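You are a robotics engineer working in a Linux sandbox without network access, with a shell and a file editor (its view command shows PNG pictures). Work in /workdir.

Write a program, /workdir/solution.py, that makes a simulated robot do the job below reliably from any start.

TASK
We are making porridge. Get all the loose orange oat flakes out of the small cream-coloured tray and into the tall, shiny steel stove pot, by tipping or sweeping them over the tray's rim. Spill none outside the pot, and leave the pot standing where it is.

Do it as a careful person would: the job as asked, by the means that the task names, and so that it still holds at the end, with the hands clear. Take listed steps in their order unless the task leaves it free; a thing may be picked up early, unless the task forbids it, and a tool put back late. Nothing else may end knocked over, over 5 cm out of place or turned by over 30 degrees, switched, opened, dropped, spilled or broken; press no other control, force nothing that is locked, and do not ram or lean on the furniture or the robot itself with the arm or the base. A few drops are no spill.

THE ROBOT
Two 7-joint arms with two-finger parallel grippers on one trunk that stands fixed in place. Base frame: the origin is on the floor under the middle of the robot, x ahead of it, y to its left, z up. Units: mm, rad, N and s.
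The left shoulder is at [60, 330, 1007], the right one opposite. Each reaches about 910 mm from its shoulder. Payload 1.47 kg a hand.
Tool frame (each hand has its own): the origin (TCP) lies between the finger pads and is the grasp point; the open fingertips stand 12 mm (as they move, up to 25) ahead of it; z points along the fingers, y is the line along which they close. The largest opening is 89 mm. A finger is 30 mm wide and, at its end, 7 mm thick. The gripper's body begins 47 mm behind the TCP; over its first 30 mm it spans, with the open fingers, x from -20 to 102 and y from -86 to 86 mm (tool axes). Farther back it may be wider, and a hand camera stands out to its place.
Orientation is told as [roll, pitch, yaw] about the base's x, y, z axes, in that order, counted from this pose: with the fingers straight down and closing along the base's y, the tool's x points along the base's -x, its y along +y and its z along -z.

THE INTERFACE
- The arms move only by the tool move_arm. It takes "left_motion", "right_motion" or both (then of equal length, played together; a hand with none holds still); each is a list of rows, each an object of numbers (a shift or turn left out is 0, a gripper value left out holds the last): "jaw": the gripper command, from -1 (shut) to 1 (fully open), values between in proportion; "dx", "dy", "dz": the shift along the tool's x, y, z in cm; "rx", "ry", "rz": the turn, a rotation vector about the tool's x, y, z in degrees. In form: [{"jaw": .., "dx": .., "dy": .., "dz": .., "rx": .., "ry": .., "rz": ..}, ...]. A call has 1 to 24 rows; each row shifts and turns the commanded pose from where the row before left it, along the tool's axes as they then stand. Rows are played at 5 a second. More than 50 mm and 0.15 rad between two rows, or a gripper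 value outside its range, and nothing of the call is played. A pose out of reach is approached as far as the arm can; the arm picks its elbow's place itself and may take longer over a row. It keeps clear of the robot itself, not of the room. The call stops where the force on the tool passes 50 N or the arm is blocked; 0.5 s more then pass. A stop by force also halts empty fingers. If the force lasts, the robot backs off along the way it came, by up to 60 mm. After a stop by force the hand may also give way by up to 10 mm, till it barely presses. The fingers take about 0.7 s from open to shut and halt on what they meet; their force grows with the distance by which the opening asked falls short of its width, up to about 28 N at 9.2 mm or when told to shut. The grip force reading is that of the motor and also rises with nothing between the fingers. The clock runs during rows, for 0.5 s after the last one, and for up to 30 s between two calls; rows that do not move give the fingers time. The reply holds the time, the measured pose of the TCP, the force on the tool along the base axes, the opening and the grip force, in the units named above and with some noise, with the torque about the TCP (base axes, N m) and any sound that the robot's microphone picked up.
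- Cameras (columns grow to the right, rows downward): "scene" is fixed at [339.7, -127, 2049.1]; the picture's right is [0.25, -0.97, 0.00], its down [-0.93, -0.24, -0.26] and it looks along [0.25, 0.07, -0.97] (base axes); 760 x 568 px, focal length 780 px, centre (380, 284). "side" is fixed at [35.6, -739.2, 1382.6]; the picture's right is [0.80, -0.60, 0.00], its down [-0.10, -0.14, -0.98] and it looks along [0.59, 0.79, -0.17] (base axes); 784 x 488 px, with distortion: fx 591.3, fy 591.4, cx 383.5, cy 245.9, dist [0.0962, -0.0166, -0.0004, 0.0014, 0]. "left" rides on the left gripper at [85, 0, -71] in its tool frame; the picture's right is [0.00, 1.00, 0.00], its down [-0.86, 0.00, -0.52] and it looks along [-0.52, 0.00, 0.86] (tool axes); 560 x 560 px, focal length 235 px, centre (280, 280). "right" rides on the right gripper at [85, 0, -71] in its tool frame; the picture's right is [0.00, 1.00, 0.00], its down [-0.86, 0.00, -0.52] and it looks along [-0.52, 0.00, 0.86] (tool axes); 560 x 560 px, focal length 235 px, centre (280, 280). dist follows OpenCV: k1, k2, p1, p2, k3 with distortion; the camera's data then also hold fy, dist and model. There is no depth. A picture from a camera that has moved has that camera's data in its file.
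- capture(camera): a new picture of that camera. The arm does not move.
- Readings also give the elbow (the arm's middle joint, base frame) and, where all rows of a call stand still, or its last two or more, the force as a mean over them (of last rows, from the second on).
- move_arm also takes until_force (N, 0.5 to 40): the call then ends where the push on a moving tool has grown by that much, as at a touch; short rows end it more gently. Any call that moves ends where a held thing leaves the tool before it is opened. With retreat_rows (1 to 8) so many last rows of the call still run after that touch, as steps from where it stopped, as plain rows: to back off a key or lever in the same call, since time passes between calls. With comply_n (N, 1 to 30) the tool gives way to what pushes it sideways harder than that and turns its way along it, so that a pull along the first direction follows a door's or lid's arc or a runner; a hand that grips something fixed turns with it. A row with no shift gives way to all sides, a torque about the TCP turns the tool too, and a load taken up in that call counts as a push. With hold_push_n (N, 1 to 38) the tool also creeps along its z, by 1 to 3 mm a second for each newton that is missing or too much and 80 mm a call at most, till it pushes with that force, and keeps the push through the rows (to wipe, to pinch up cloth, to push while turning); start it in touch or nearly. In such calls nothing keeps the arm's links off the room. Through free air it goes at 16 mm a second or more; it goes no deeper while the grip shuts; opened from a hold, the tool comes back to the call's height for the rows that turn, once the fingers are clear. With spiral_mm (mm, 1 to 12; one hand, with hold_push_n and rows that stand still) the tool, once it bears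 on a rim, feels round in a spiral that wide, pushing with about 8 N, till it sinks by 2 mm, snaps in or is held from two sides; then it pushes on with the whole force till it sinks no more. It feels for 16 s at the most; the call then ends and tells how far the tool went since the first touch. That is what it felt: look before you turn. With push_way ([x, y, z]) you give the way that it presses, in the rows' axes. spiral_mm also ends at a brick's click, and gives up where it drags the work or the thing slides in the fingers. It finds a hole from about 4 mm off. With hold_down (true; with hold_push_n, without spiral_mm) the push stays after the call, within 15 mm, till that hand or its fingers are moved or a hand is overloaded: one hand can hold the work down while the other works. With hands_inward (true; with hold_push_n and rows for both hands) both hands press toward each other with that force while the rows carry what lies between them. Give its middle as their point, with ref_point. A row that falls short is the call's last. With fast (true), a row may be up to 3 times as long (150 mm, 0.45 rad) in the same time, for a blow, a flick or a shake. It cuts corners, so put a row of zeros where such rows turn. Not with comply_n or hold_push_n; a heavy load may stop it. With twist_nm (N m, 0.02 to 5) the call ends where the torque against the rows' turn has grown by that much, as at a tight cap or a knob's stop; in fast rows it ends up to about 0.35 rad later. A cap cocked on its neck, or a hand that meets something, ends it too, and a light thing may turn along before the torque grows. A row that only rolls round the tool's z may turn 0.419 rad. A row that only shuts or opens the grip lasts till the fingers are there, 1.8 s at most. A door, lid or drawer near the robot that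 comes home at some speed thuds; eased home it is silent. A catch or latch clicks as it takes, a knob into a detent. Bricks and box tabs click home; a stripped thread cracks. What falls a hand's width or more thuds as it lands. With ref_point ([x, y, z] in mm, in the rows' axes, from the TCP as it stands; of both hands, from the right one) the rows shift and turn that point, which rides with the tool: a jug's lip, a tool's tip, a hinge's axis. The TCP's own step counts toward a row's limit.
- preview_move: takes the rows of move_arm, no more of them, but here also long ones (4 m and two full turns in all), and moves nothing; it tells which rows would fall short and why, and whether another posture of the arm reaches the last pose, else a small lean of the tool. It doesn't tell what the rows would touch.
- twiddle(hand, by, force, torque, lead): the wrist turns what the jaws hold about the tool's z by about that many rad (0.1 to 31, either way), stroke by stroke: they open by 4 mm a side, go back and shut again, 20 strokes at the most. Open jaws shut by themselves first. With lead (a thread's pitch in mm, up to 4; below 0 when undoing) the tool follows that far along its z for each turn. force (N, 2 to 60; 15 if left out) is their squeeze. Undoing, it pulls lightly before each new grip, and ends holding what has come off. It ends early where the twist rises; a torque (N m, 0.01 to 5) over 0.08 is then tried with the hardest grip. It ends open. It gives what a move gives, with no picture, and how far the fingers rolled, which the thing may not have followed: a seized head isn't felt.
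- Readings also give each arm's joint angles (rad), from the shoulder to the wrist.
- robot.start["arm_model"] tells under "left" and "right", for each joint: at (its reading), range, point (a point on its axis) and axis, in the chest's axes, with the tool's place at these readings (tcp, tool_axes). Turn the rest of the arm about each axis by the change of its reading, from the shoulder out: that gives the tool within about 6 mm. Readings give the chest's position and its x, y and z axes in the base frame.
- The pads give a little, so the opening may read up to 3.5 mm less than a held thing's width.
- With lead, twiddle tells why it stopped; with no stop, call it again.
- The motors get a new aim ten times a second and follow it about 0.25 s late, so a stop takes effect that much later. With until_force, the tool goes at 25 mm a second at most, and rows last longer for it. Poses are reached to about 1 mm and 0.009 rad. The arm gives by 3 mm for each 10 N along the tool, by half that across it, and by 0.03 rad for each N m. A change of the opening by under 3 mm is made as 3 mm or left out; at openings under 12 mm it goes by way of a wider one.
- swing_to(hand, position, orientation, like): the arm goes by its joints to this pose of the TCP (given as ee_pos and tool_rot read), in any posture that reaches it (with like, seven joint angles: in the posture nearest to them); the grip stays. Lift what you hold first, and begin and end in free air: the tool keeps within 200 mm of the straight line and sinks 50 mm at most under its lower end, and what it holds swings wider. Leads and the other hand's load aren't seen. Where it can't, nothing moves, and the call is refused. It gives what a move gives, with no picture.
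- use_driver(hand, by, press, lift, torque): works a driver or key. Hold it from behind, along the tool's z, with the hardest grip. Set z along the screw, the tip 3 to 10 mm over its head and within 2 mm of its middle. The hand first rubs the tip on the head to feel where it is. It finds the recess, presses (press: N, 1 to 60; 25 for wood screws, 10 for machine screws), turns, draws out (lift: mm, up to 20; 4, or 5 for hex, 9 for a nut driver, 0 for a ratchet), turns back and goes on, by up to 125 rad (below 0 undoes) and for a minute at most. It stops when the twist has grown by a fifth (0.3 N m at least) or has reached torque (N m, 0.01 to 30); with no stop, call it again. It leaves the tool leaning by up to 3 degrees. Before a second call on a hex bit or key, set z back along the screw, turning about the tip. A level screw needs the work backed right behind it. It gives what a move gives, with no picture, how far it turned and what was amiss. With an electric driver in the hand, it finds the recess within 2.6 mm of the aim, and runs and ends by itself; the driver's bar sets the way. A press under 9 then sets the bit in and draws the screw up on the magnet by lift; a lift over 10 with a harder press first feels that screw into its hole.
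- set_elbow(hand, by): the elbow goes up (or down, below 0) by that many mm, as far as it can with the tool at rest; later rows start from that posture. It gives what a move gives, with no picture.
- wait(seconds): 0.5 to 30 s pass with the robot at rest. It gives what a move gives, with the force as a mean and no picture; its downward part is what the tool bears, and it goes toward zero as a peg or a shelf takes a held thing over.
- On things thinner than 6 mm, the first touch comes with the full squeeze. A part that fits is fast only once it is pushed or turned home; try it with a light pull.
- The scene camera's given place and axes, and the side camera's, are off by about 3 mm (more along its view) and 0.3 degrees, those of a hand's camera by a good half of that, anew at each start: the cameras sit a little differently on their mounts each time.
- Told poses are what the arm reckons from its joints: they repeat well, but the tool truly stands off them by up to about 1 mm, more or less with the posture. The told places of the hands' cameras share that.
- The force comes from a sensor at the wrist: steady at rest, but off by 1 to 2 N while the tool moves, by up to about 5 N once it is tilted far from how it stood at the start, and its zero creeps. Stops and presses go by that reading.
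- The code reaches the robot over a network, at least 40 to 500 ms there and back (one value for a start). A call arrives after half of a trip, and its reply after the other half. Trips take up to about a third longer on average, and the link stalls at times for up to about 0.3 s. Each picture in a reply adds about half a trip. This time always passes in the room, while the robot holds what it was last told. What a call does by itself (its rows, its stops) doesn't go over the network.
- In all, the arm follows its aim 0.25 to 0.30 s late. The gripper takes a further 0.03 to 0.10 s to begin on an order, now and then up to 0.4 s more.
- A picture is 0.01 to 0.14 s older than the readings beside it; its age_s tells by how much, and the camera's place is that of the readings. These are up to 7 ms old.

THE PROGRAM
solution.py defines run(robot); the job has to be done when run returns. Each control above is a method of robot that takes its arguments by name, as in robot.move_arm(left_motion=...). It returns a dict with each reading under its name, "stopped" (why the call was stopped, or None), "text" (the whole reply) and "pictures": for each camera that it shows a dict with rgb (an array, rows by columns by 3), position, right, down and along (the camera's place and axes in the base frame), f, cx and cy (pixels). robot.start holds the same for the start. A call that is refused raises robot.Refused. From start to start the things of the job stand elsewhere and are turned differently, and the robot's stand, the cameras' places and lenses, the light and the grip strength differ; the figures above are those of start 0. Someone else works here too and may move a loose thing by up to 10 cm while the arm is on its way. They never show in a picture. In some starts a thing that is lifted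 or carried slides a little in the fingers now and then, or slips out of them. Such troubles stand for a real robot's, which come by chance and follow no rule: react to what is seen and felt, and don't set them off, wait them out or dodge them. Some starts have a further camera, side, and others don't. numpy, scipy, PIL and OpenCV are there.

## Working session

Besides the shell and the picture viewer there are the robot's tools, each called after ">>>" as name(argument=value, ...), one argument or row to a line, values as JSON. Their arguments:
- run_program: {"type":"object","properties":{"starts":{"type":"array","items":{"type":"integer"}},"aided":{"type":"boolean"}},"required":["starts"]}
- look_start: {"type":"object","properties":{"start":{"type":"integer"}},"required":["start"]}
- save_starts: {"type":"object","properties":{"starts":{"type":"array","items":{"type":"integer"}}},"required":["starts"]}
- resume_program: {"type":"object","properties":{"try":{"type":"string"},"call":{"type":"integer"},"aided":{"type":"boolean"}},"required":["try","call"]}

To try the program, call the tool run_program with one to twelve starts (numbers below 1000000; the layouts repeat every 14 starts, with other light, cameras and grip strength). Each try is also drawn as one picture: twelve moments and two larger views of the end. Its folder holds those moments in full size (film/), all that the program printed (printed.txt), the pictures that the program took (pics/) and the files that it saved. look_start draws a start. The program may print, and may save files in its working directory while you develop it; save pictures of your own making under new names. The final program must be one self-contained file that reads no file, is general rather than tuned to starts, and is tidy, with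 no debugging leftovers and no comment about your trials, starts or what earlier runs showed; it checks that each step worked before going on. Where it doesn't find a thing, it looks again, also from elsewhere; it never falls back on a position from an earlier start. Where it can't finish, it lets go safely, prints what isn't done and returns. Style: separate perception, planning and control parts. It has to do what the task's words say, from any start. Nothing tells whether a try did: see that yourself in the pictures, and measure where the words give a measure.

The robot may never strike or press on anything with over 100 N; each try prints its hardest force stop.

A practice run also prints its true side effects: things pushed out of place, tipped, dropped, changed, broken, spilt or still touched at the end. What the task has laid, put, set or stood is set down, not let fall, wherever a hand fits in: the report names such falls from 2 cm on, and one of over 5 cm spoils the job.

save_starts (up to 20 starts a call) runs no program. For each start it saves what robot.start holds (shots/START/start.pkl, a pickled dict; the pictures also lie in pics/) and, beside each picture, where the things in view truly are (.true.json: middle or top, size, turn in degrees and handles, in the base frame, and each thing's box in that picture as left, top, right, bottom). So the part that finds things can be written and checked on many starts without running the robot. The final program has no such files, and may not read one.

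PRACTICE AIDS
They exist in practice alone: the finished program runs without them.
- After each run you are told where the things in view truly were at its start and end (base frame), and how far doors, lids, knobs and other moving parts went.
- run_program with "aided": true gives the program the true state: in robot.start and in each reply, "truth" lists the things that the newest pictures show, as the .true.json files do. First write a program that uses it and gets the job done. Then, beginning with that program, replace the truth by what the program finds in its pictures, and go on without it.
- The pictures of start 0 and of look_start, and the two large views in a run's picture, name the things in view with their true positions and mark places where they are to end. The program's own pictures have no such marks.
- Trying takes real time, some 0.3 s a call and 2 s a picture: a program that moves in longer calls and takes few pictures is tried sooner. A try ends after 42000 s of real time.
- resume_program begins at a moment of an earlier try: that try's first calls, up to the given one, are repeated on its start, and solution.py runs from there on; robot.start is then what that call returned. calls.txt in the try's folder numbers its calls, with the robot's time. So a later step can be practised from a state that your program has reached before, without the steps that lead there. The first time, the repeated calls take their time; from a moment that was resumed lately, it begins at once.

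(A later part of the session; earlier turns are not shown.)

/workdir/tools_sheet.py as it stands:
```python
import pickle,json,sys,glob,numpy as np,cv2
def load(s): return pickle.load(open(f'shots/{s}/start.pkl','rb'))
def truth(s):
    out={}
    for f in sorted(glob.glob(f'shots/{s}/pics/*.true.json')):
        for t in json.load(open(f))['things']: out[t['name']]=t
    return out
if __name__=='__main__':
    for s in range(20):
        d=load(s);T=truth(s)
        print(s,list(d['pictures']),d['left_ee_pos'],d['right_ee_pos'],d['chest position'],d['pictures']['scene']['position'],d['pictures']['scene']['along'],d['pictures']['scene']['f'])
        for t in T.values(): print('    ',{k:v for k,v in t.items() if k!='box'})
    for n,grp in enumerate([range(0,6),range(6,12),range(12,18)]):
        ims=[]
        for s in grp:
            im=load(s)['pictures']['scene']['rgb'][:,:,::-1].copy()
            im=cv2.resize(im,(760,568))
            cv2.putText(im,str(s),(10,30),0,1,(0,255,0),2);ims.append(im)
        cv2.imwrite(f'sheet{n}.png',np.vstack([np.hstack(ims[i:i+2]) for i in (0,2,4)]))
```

View /workdir/sheet0.png

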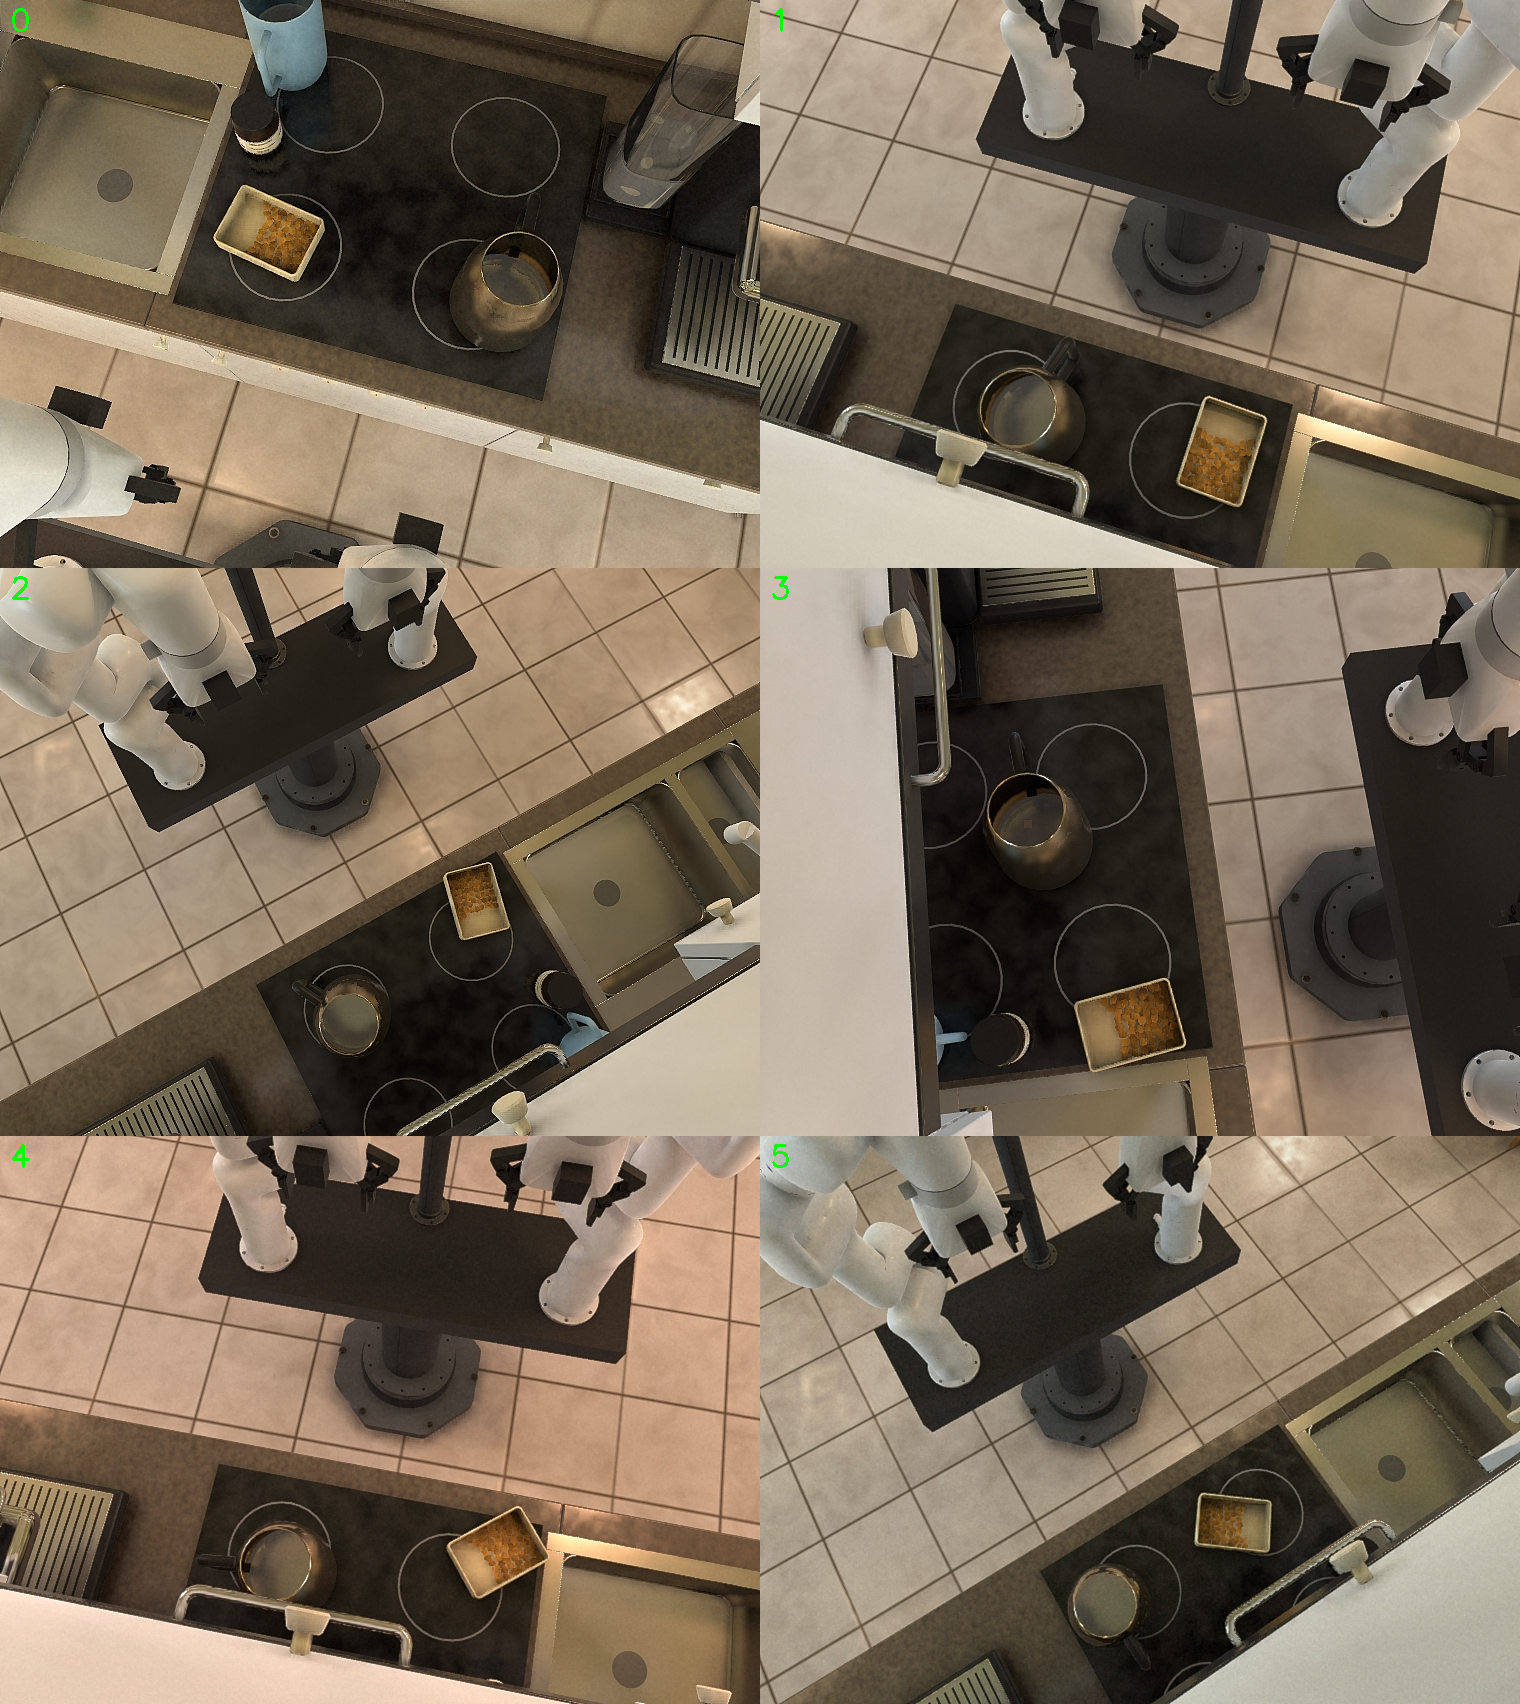

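View /workdir/sheet1.png

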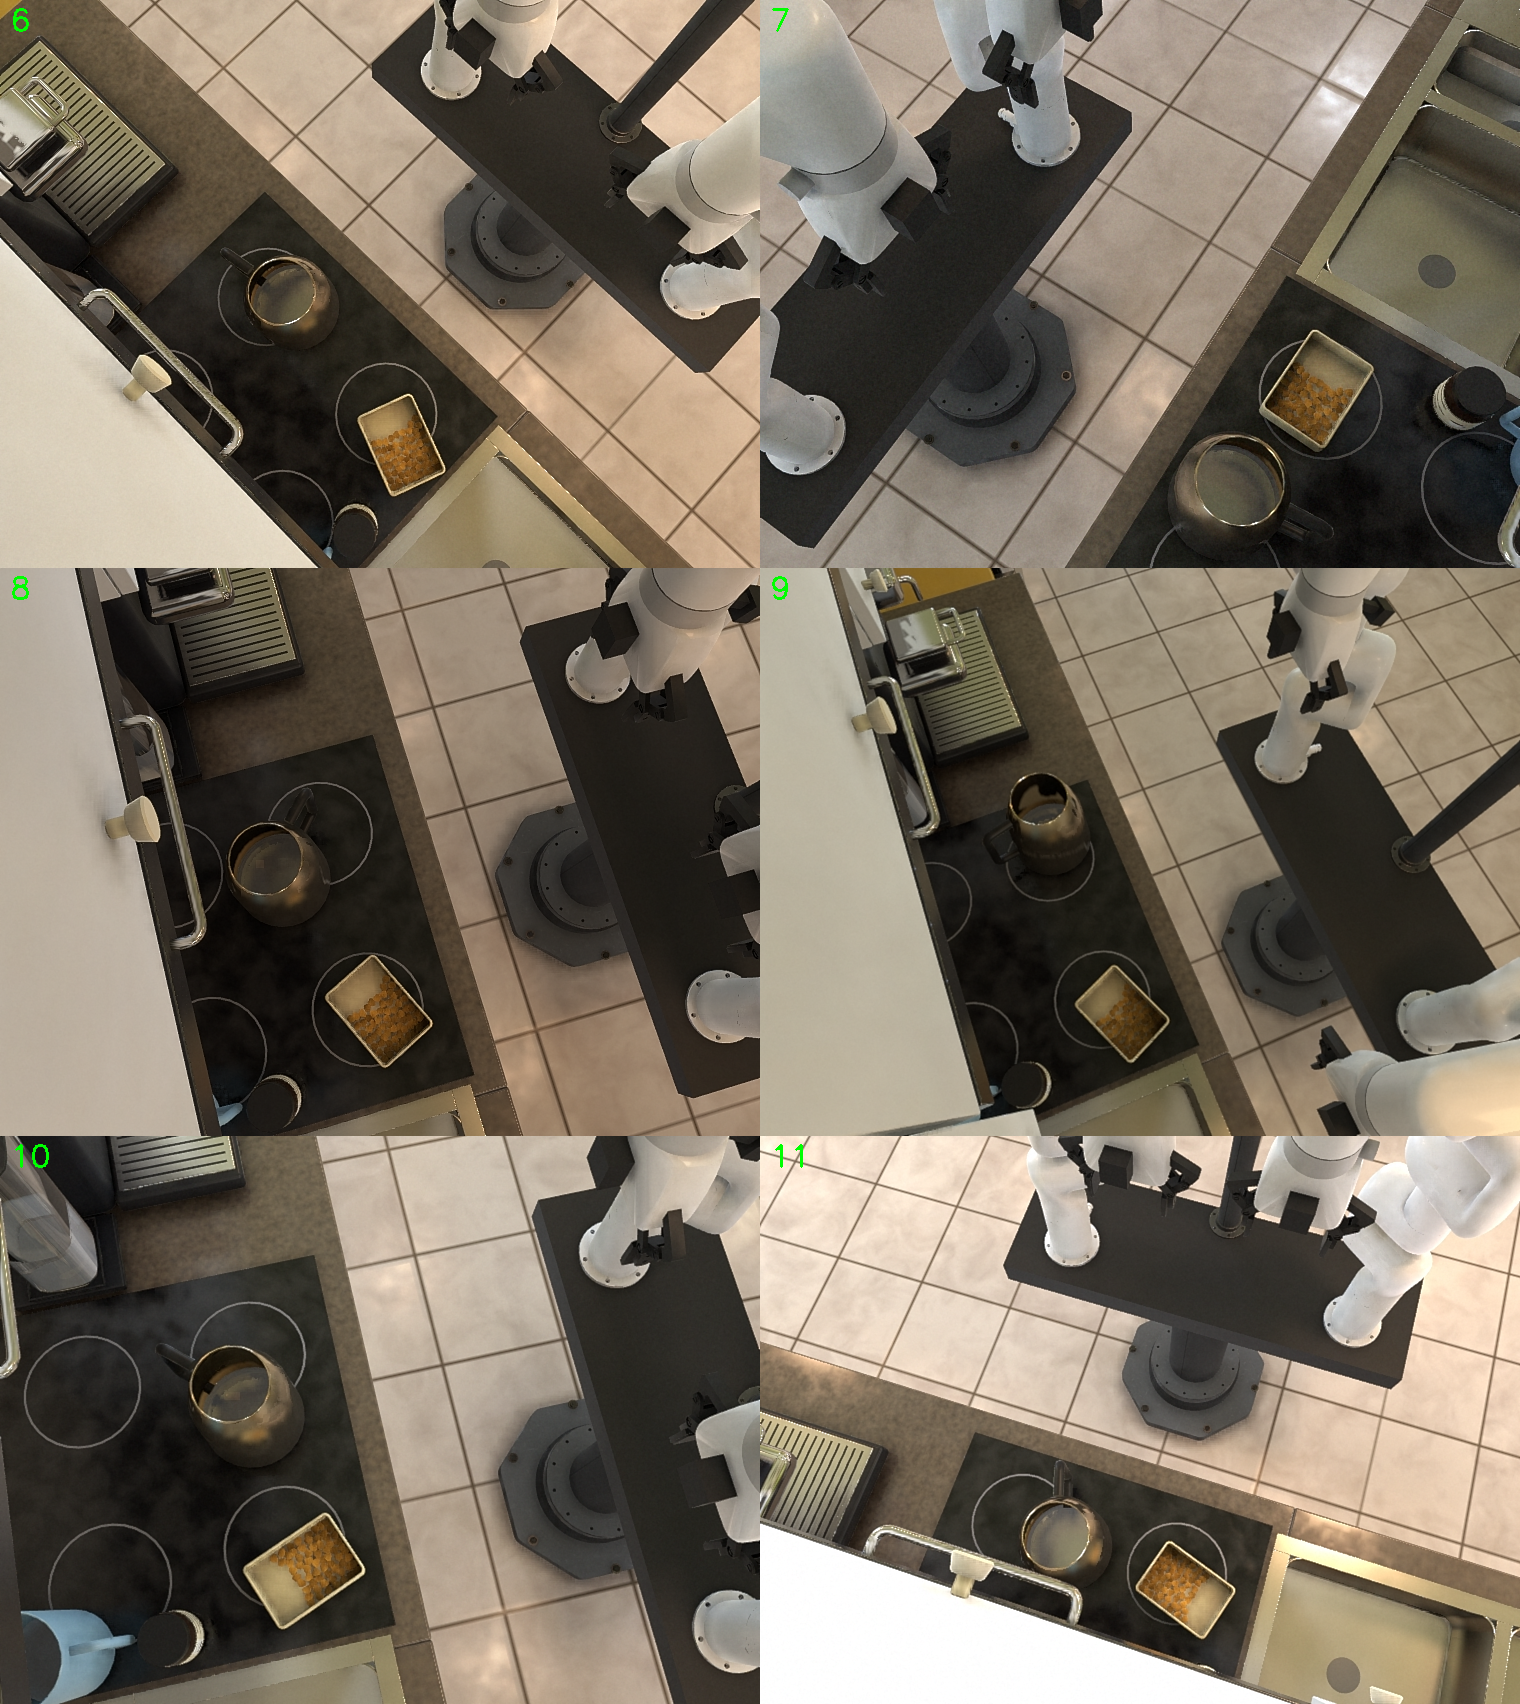

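View /workdir/sheet2.png

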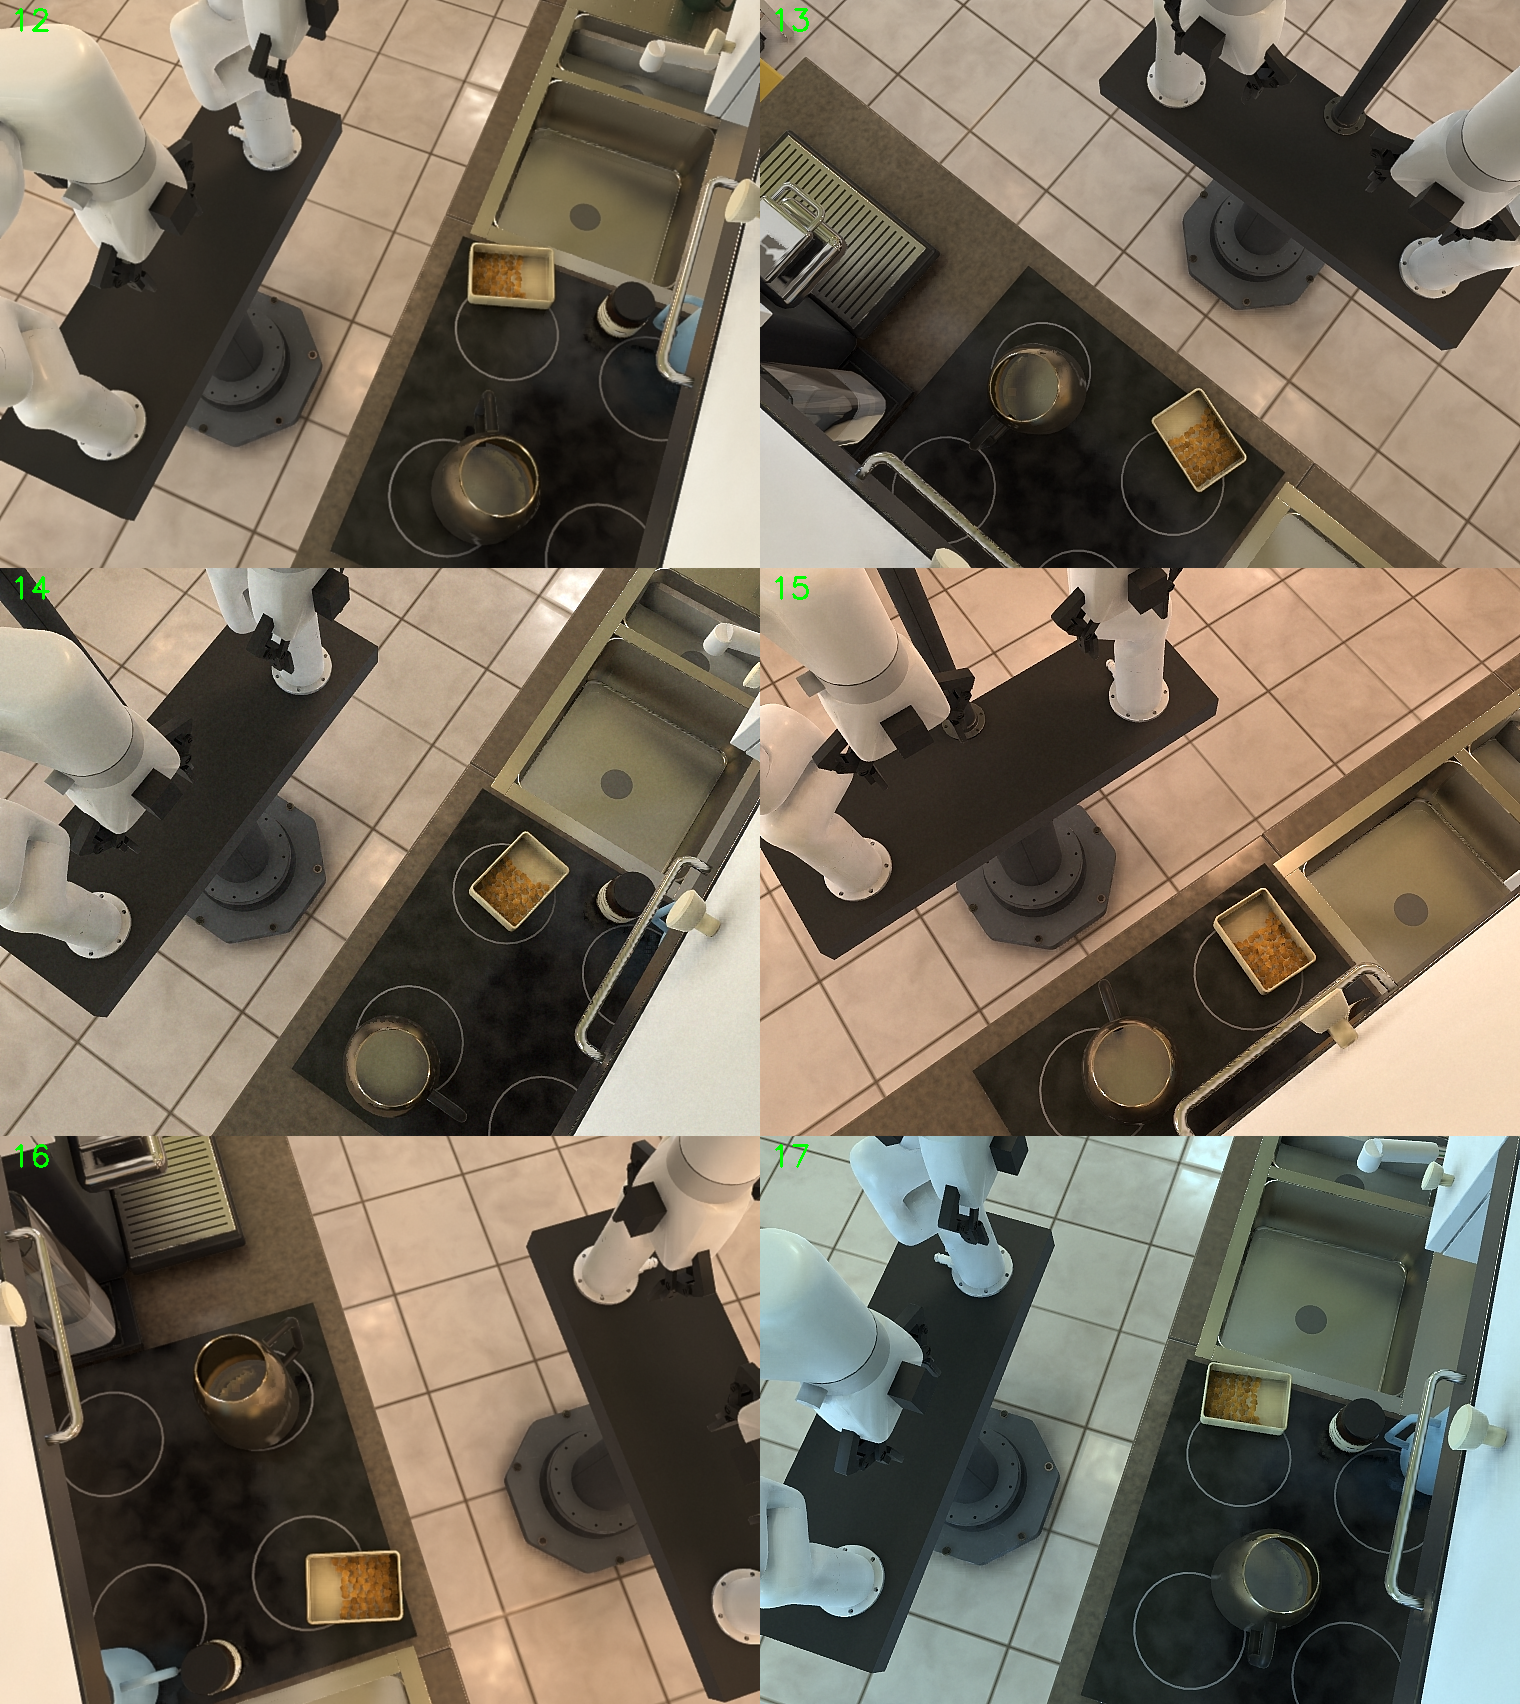

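```bash
cd /workdir; cat > t1.py <<'E'
from tools_sheet import *
ims=[]
for s in [1,2,5,7,9,12]:
    d=load(s);p=d['pictures']['side']
    print(s,{k:v for k,v in p.items() if k!='rgb'},p['rgb'].shape)
    im=cv2.resize(p['rgb'][:,:,::-1],(784,488)).copy()
    cv2.putText(im,str(s),(10,30),0,1,(0,255,0),2);ims.append(im)
cv2.imwrite('v.png',np.vstack([np.hstack(ims[i:i+2]) for i in (0,2,4)]))
ims=[]
for s,n in [(0,0),(3,0),(7,0),(10,0),(0,1),(3,1),(7,1),(10,1)]:
    d=load(s);t=json.load(open(f'shots/{s}/pics/000_scene.true.json'))['things'][n]
    b=t['box'];cx,cy=(b[0]+b[2])/2,(b[1]+b[3])/2
    im=cv2.getRectSubPix(d['pictures']['scene']['rgb'][:,:,::-1].copy(),(150,150) if n==0 else (190,190),(cx,cy))
    ims.append(cv2.resize(im,(450,450),interpolation=cv2.INTER_CUBIC))
cv2.imwrite('v2.png',np.vstack([np.hstack(ims[:4]),np.hstack(ims[4:])]))
E
python3 t1.py
```

```text
1 {'position': array([ 669.4, 1137.8, 1494.6]), 'right': array([-0.9885,  0.151 ,  0.    ]), 'down': array([ 0.0414,  0.2711, -0.9617]), 'along': array([-0.1452, -0.9506, -0.2743]), 'f': 639.7, 'cx': 383.5, 'cy': 245.9, 'fy': 639.8, 'dist': array([ 0.0962, -0.0166, -0.0004,  0.0014,  0.    ]), 'model': 'radial', 'age_s': 0.038} (488, 784, 3)
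2 {'position': array([ 640.6,  742. , 1454.1]), 'right': array([-0.9918,  0.1279,  0.    ]), 'down': array([ 0.045,  0.349, -0.936]), 'along': array([-0.1197, -0.9283, -0.3519]), 'f': 445.1, 'cx': 383.5, 'cy': 245.9, 'fy': 445.2, 'dist': array([ 0.0962, -0.0166, -0.0004,  0.0014,  0.    ]), 'model': 'radial', 'age_s': 0.031} (488, 784, 3)
5 {'position': array([  10. ,  847.2, 1685.9]), 'right': array([-0.8312, -0.556 ,  0.    ]), 'down': array([-0.2107,  0.315 , -0.9254]), 'along': array([ 0.5146, -0.7692, -0.379 ]), 'f': 639.7, 'cx': 383.5, 'cy': 245.9, 'fy': 639.8, 'dist': array([ 0.0962, -0.0166, -0.0004,  0.0014,  0.    ]), 'model': 'radial', 'age_s': 0.028} (488, 784, 3)
7 {'position': array([ 631.7,  800.5, 1429. ]), 'right': array([-0.9897,  0.1433,  0.    ]), 'down': array([ 0.0441,  0.3044, -0.9515]), 'along': array([-0.1364, -0.9417, -0.3076]), 'f': 466.2, 'cx': 383.5, 'cy': 245.9, 'fy': 466.3, 'dist': array([ 0.0962, -0.0166, -0.0004,  0.0014,  0.    ]), 'model': 'radial', 'age_s': 0.051} (488, 784, 3)
9 {'position': array([ 466.1, -845.9, 1336.8]), 'right': array([ 0.9892, -0.1464,  0.    ]), 'down': array([-0.0194, -0.1309, -0.9912]), 'along': array([ 0.1451,  0.9805, -0.1323]), 'f': 468.8, 'cx': 383.5, 'cy': 245.9, 'fy': 468.9, 'dist': array([ 0.0962, -0.0166, -0.0004,  0.0014,  0.    ]), 'model': 'radial', 'age_s': 0.094} (488, 784, 3)
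12 {'position': array([ 615.8, -838.3, 1522.2]), 'right': array([0.9915, 0.1298, 0.    ]), 'down': array([ 0.0467, -0.3567, -0.933 ]), 'along': array([-0.1211,  0.9251, -0.3598]), 'f': 585.6, 'cx': 383.5, 'cy': 245.9, 'fy': 585.7, 'dist': array([ 0.0962, -0.0166, -0.0004,  0.0014,  0.    ]), 'model': 'radial', 'age_s': 0.097} (488, 784, 3)
```

View /workdir/v.png

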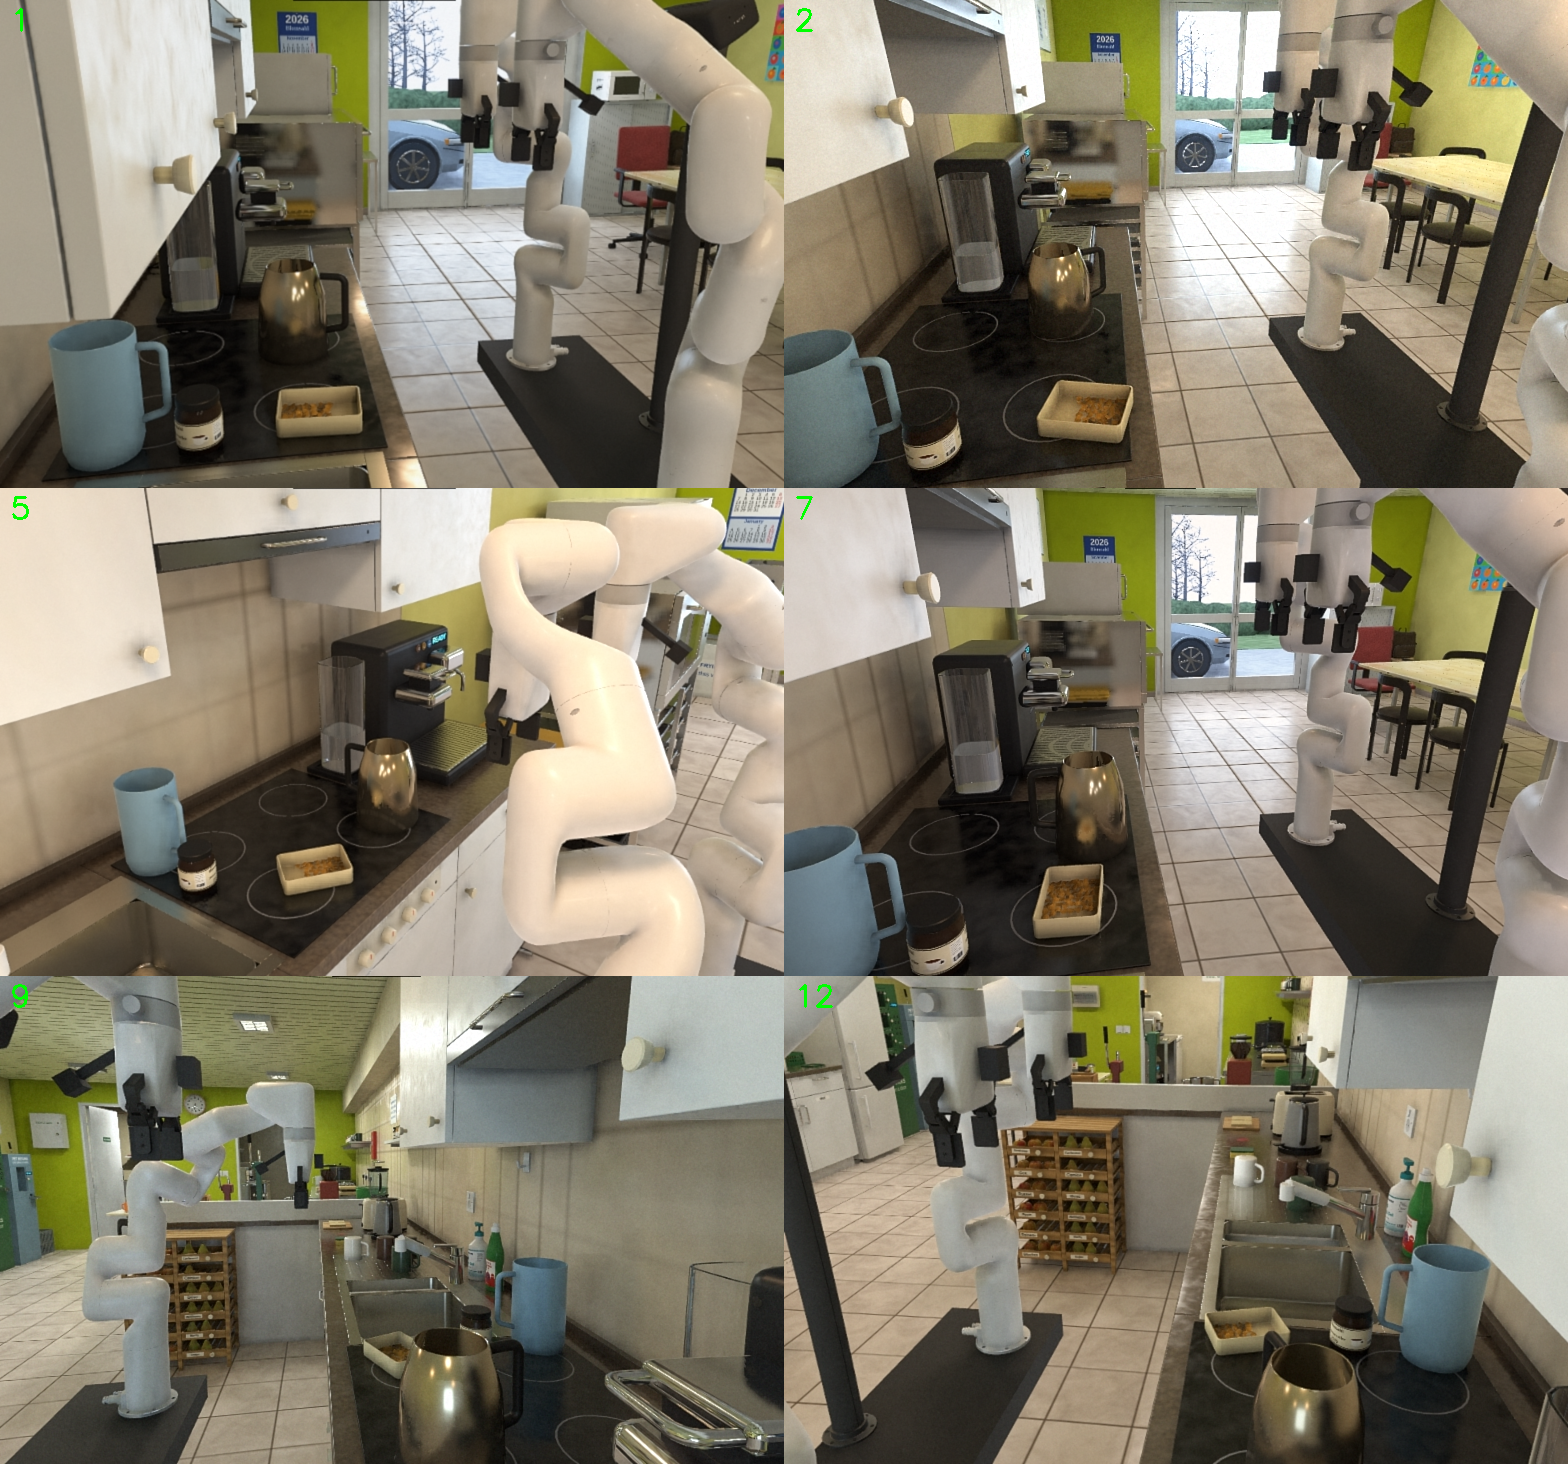

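View /workdir/v2.png

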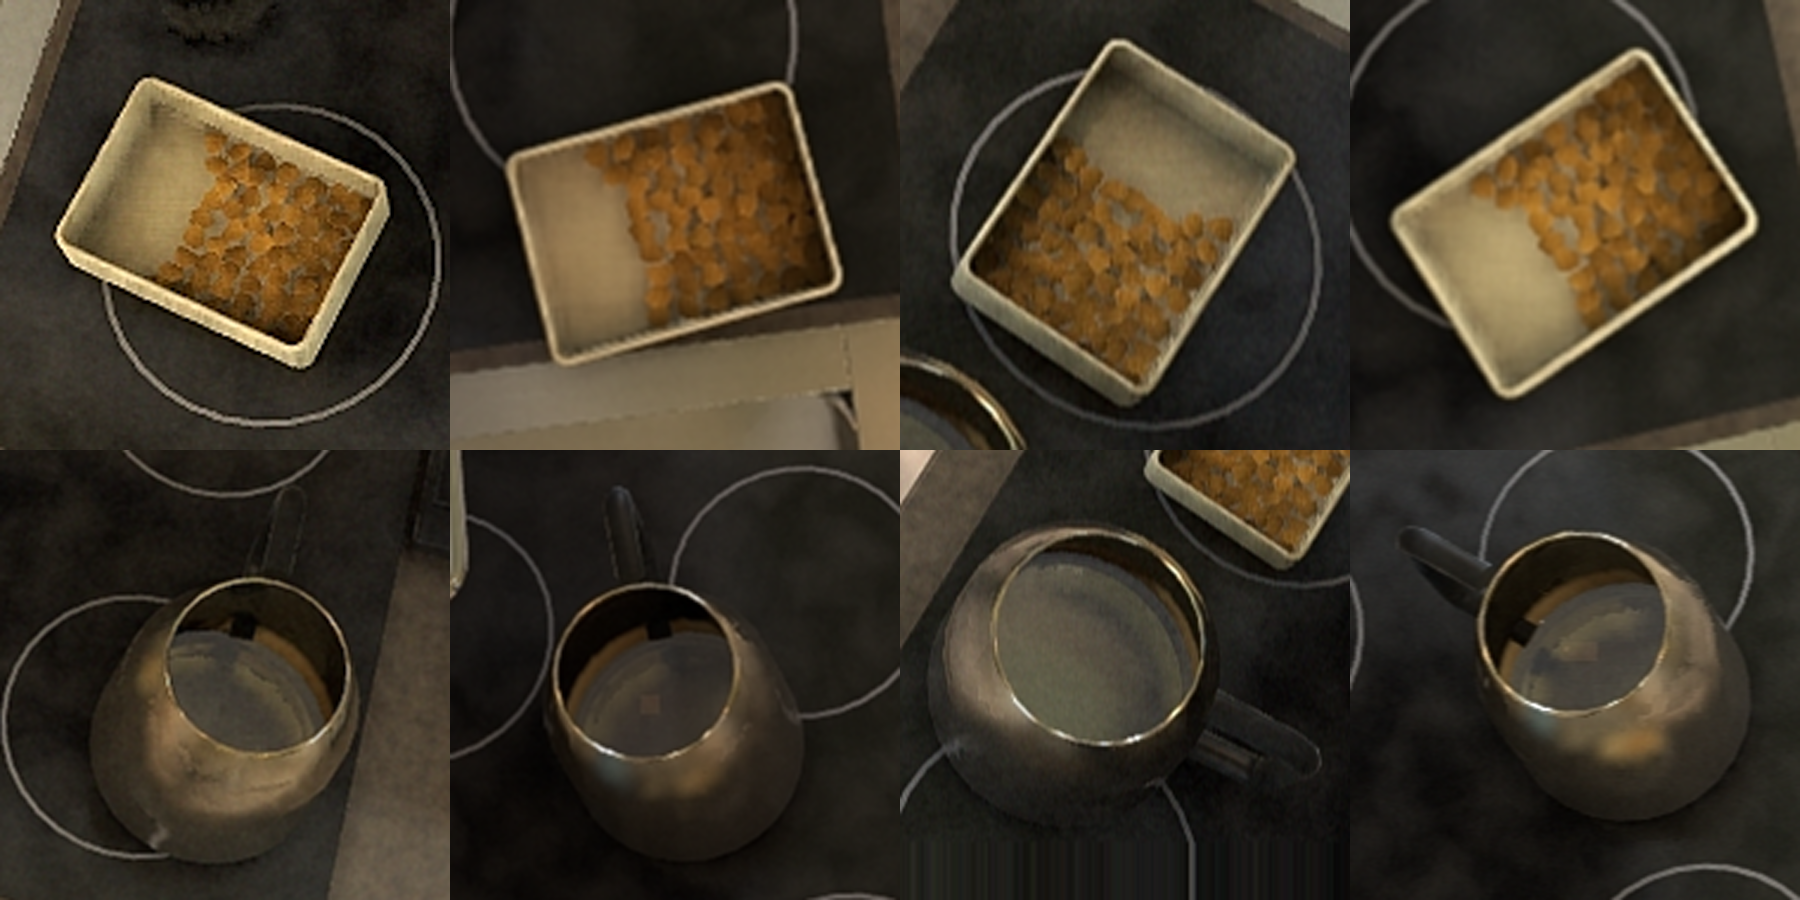

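```bash
cd /workdir; cat > geo.py <<'E'
import numpy as np,cv2
from tools_sheet import load,truth
def proj(p,P):
    P=np.asarray(P,float)-p['position']
    x=P@p['right'];y=P@p['down'];z=P@p['along']
    x=x/z;y=y/z
    if 'dist' in p:
        k1,k2,p1,p2,k3=p['dist'];r2=x*x+y*y;k=1+k1*r2+k2*r2*r2+k3*r2**3
        x,y=x*k+2*p1*x*y+p2*(r2+2*x*x),y*k+p1*(r2+2*y*y)+2*p2*x*y
    return np.stack([p['f']*x+p['cx'],p.get('fy',p['f'])*y+p['cy']],-1)
def ray(p,uv):
    uv=np.asarray(uv,float).reshape(-1,2)
    if 'dist' in p:
        K=np.array([[p['f'],0,p['cx']],[0,p['fy'],p['cy']],[0,0,1]])
        n=cv2.undistortPoints(uv[:,None],K,np.array(p['dist']))[:,0]
    else: n=(uv-[p['cx'],p['cy']])/p['f']
    d=n[:,:1]*p['right']+n[:,1:]*p['down']+p['along']
    return d/np.linalg.norm(d,axis=1,keepdims=True)
def onz(p,uv,z):
    d=ray(p,uv);return p['position']+d*((z-p['position'][2])/d[:,2:])
def top(p,z,x0=500,x1=1150,y0=-550,y1=450,s=2):
    X,Y=np.meshgrid(np.arange(x1,x0,-s),np.arange(y1,y0,-s),indexing='ij')
    uv=proj(p,np.stack([X,Y,np.full(X.shape,z)],-1)).astype(np.float32)
    return cv2.remap(p['rgb'],uv[...,0],uv[...,1],cv2.INTER_LINEAR)
E
cat > t2.py <<'E'
from geo import *
ims=[]
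for s in range(15):
    d=load(s);im=top(d['pictures']['scene'],904)[:,:,::-1].copy()
    im=(255*(im/255.)**0.6).astype(np.uint8)
    for x in range(600,1150,100): cv2.line(im,(0,(1150-x)//2),(500,(1150-x)//2),(0,160,0),1);cv2.putText(im,str(x),(0,(1150-x)//2),0,.4,(0,255,0))
    for y in range(-400,450,200): cv2.line(im,((450-y)//2,0),((450-y)//2,400),(0,160,0),1);cv2.putText(im,str(y),((450-y)//2,320),0,.4,(0,255,0))
    cv2.putText(im,str(s),(40,30),0,1,(0,0,255),2);ims.append(im)
cv2.imwrite('v.png',np.vstack([np.hstack(ims[i:i+3]) for i in range(0,15,3)]))
E
python3 t2.py
```

```text
(no output)
```

View /workdir/v.png

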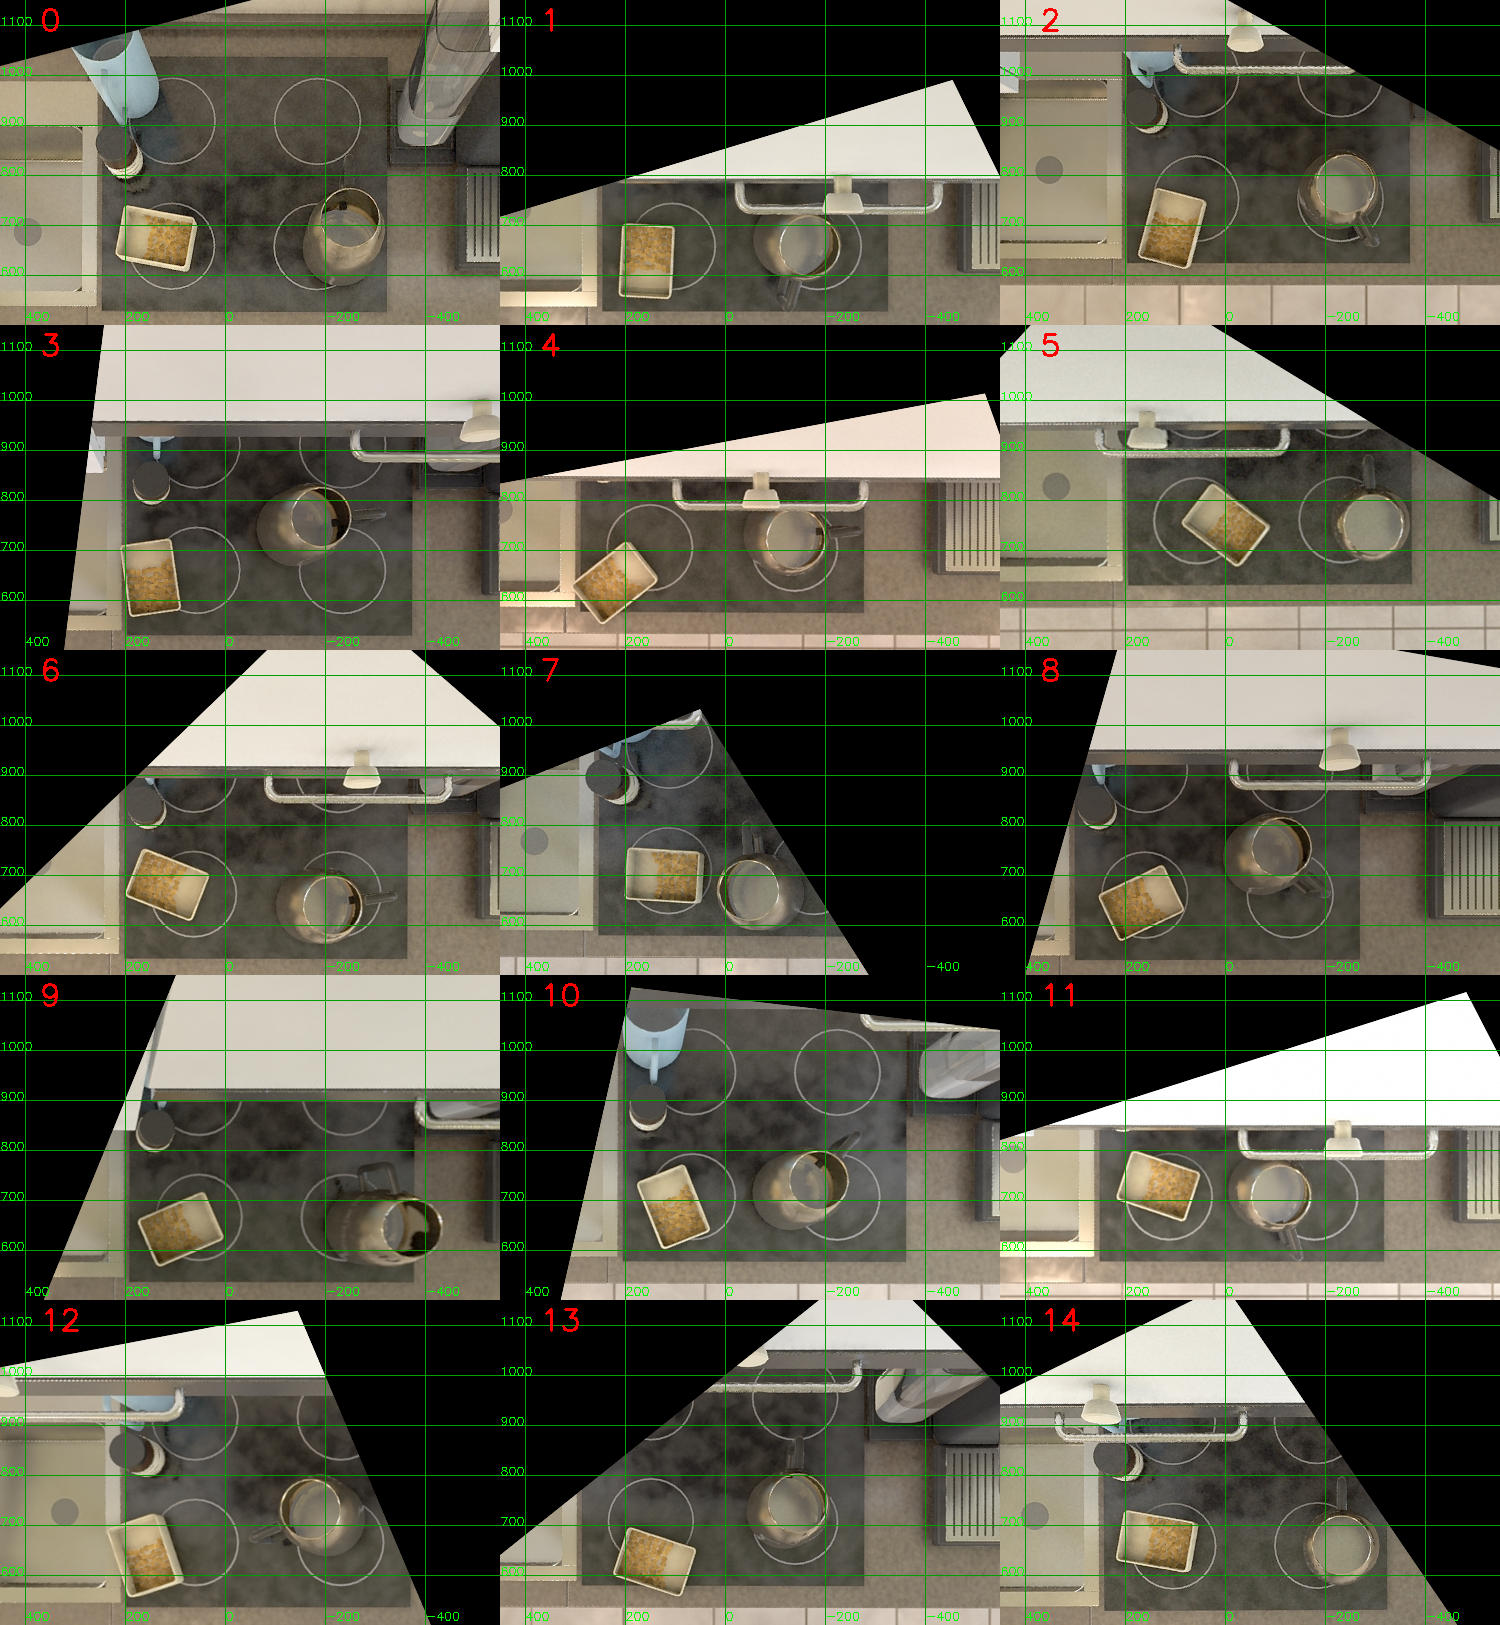

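```bash
cd /workdir; cat > t3.py <<'E'
from geo import *
d=load(0);p=d['pictures']['side']
def onx(p,uv,x):
    r=ray(p,uv);return p['position']+r*((x-p['position'][0])/r[:,:1])
print(onx(p,[(378,146),(675,146),(378,58),(352,121),(712,100)],760).round())
boxes={'hood':((760,-340,1530),(1100,262,1900)),'lc':((745,262,1370),(1100,900,1900)),'rc':((745,-900,1370),(1100,-340,1900)),
 'tank':((830,-460,904),(1000,-335,1270)),'machine':((720,-760,904),(1060,-440,1310)),'spouts':((590,-700,1080),(720,-470,1240)),'drip':((610,-760,904),(800,-480,950)),
 'jar':((785,155,904),(855,225,994)),'jug':((865,125,904),(1030,245,1100)),'hob':((530,-324,904),(1040,246,904))}
off={0:(0,0),1:(0,0),2:(100,-50),5:(100,-50),7:(50,10),12:(0,-50),9:(5,-50),14:(0,0),15:(0,0),3:(0,-50)}
def draw(p,o):
    im=p['rgb'][:,:,::-1].copy()
    for n,(a,b) in boxes.items():
        C=np.array([[x,y,z] for x in(a[0],b[0]) for y in(a[1],b[1]) for z in (a[2],b[2])],float)+[o[0],o[1],0]
        for i in range(8):
            for k in(1,2,4):
                if not i&k:
                    L=np.linspace(C[i],C[i|k],30);L=L[((L-p['position'])@p['along'])>0.7*np.linalg.norm(L-p['position'],axis=1)]
                    if len(L)>1: cv2.polylines(im,[proj(p,L).astype(np.int32)],False,(0,255,0),1)
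    return cv2.resize(im,(784,488))
ims=[draw(load(s)['pictures'][c],off[s]) for s,c in [(0,'side'),(1,'side'),(2,'side'),(5,'side'),(12,'side'),(9,'side'),(0,'scene'),(9,'scene')]]
cv2.imwrite('v.png',np.vstack([np.hstack(ims[i:i+2]) for i in (0,2,4,6)]))
E
python3 t3.py
```

```text
[[ 760.  245. 1373.]
 [ 760. -358. 1374.]
 [ 760.  245. 1542.]
 [ 760.  339. 1425.]
 [ 760. -394. 1425.]]
```

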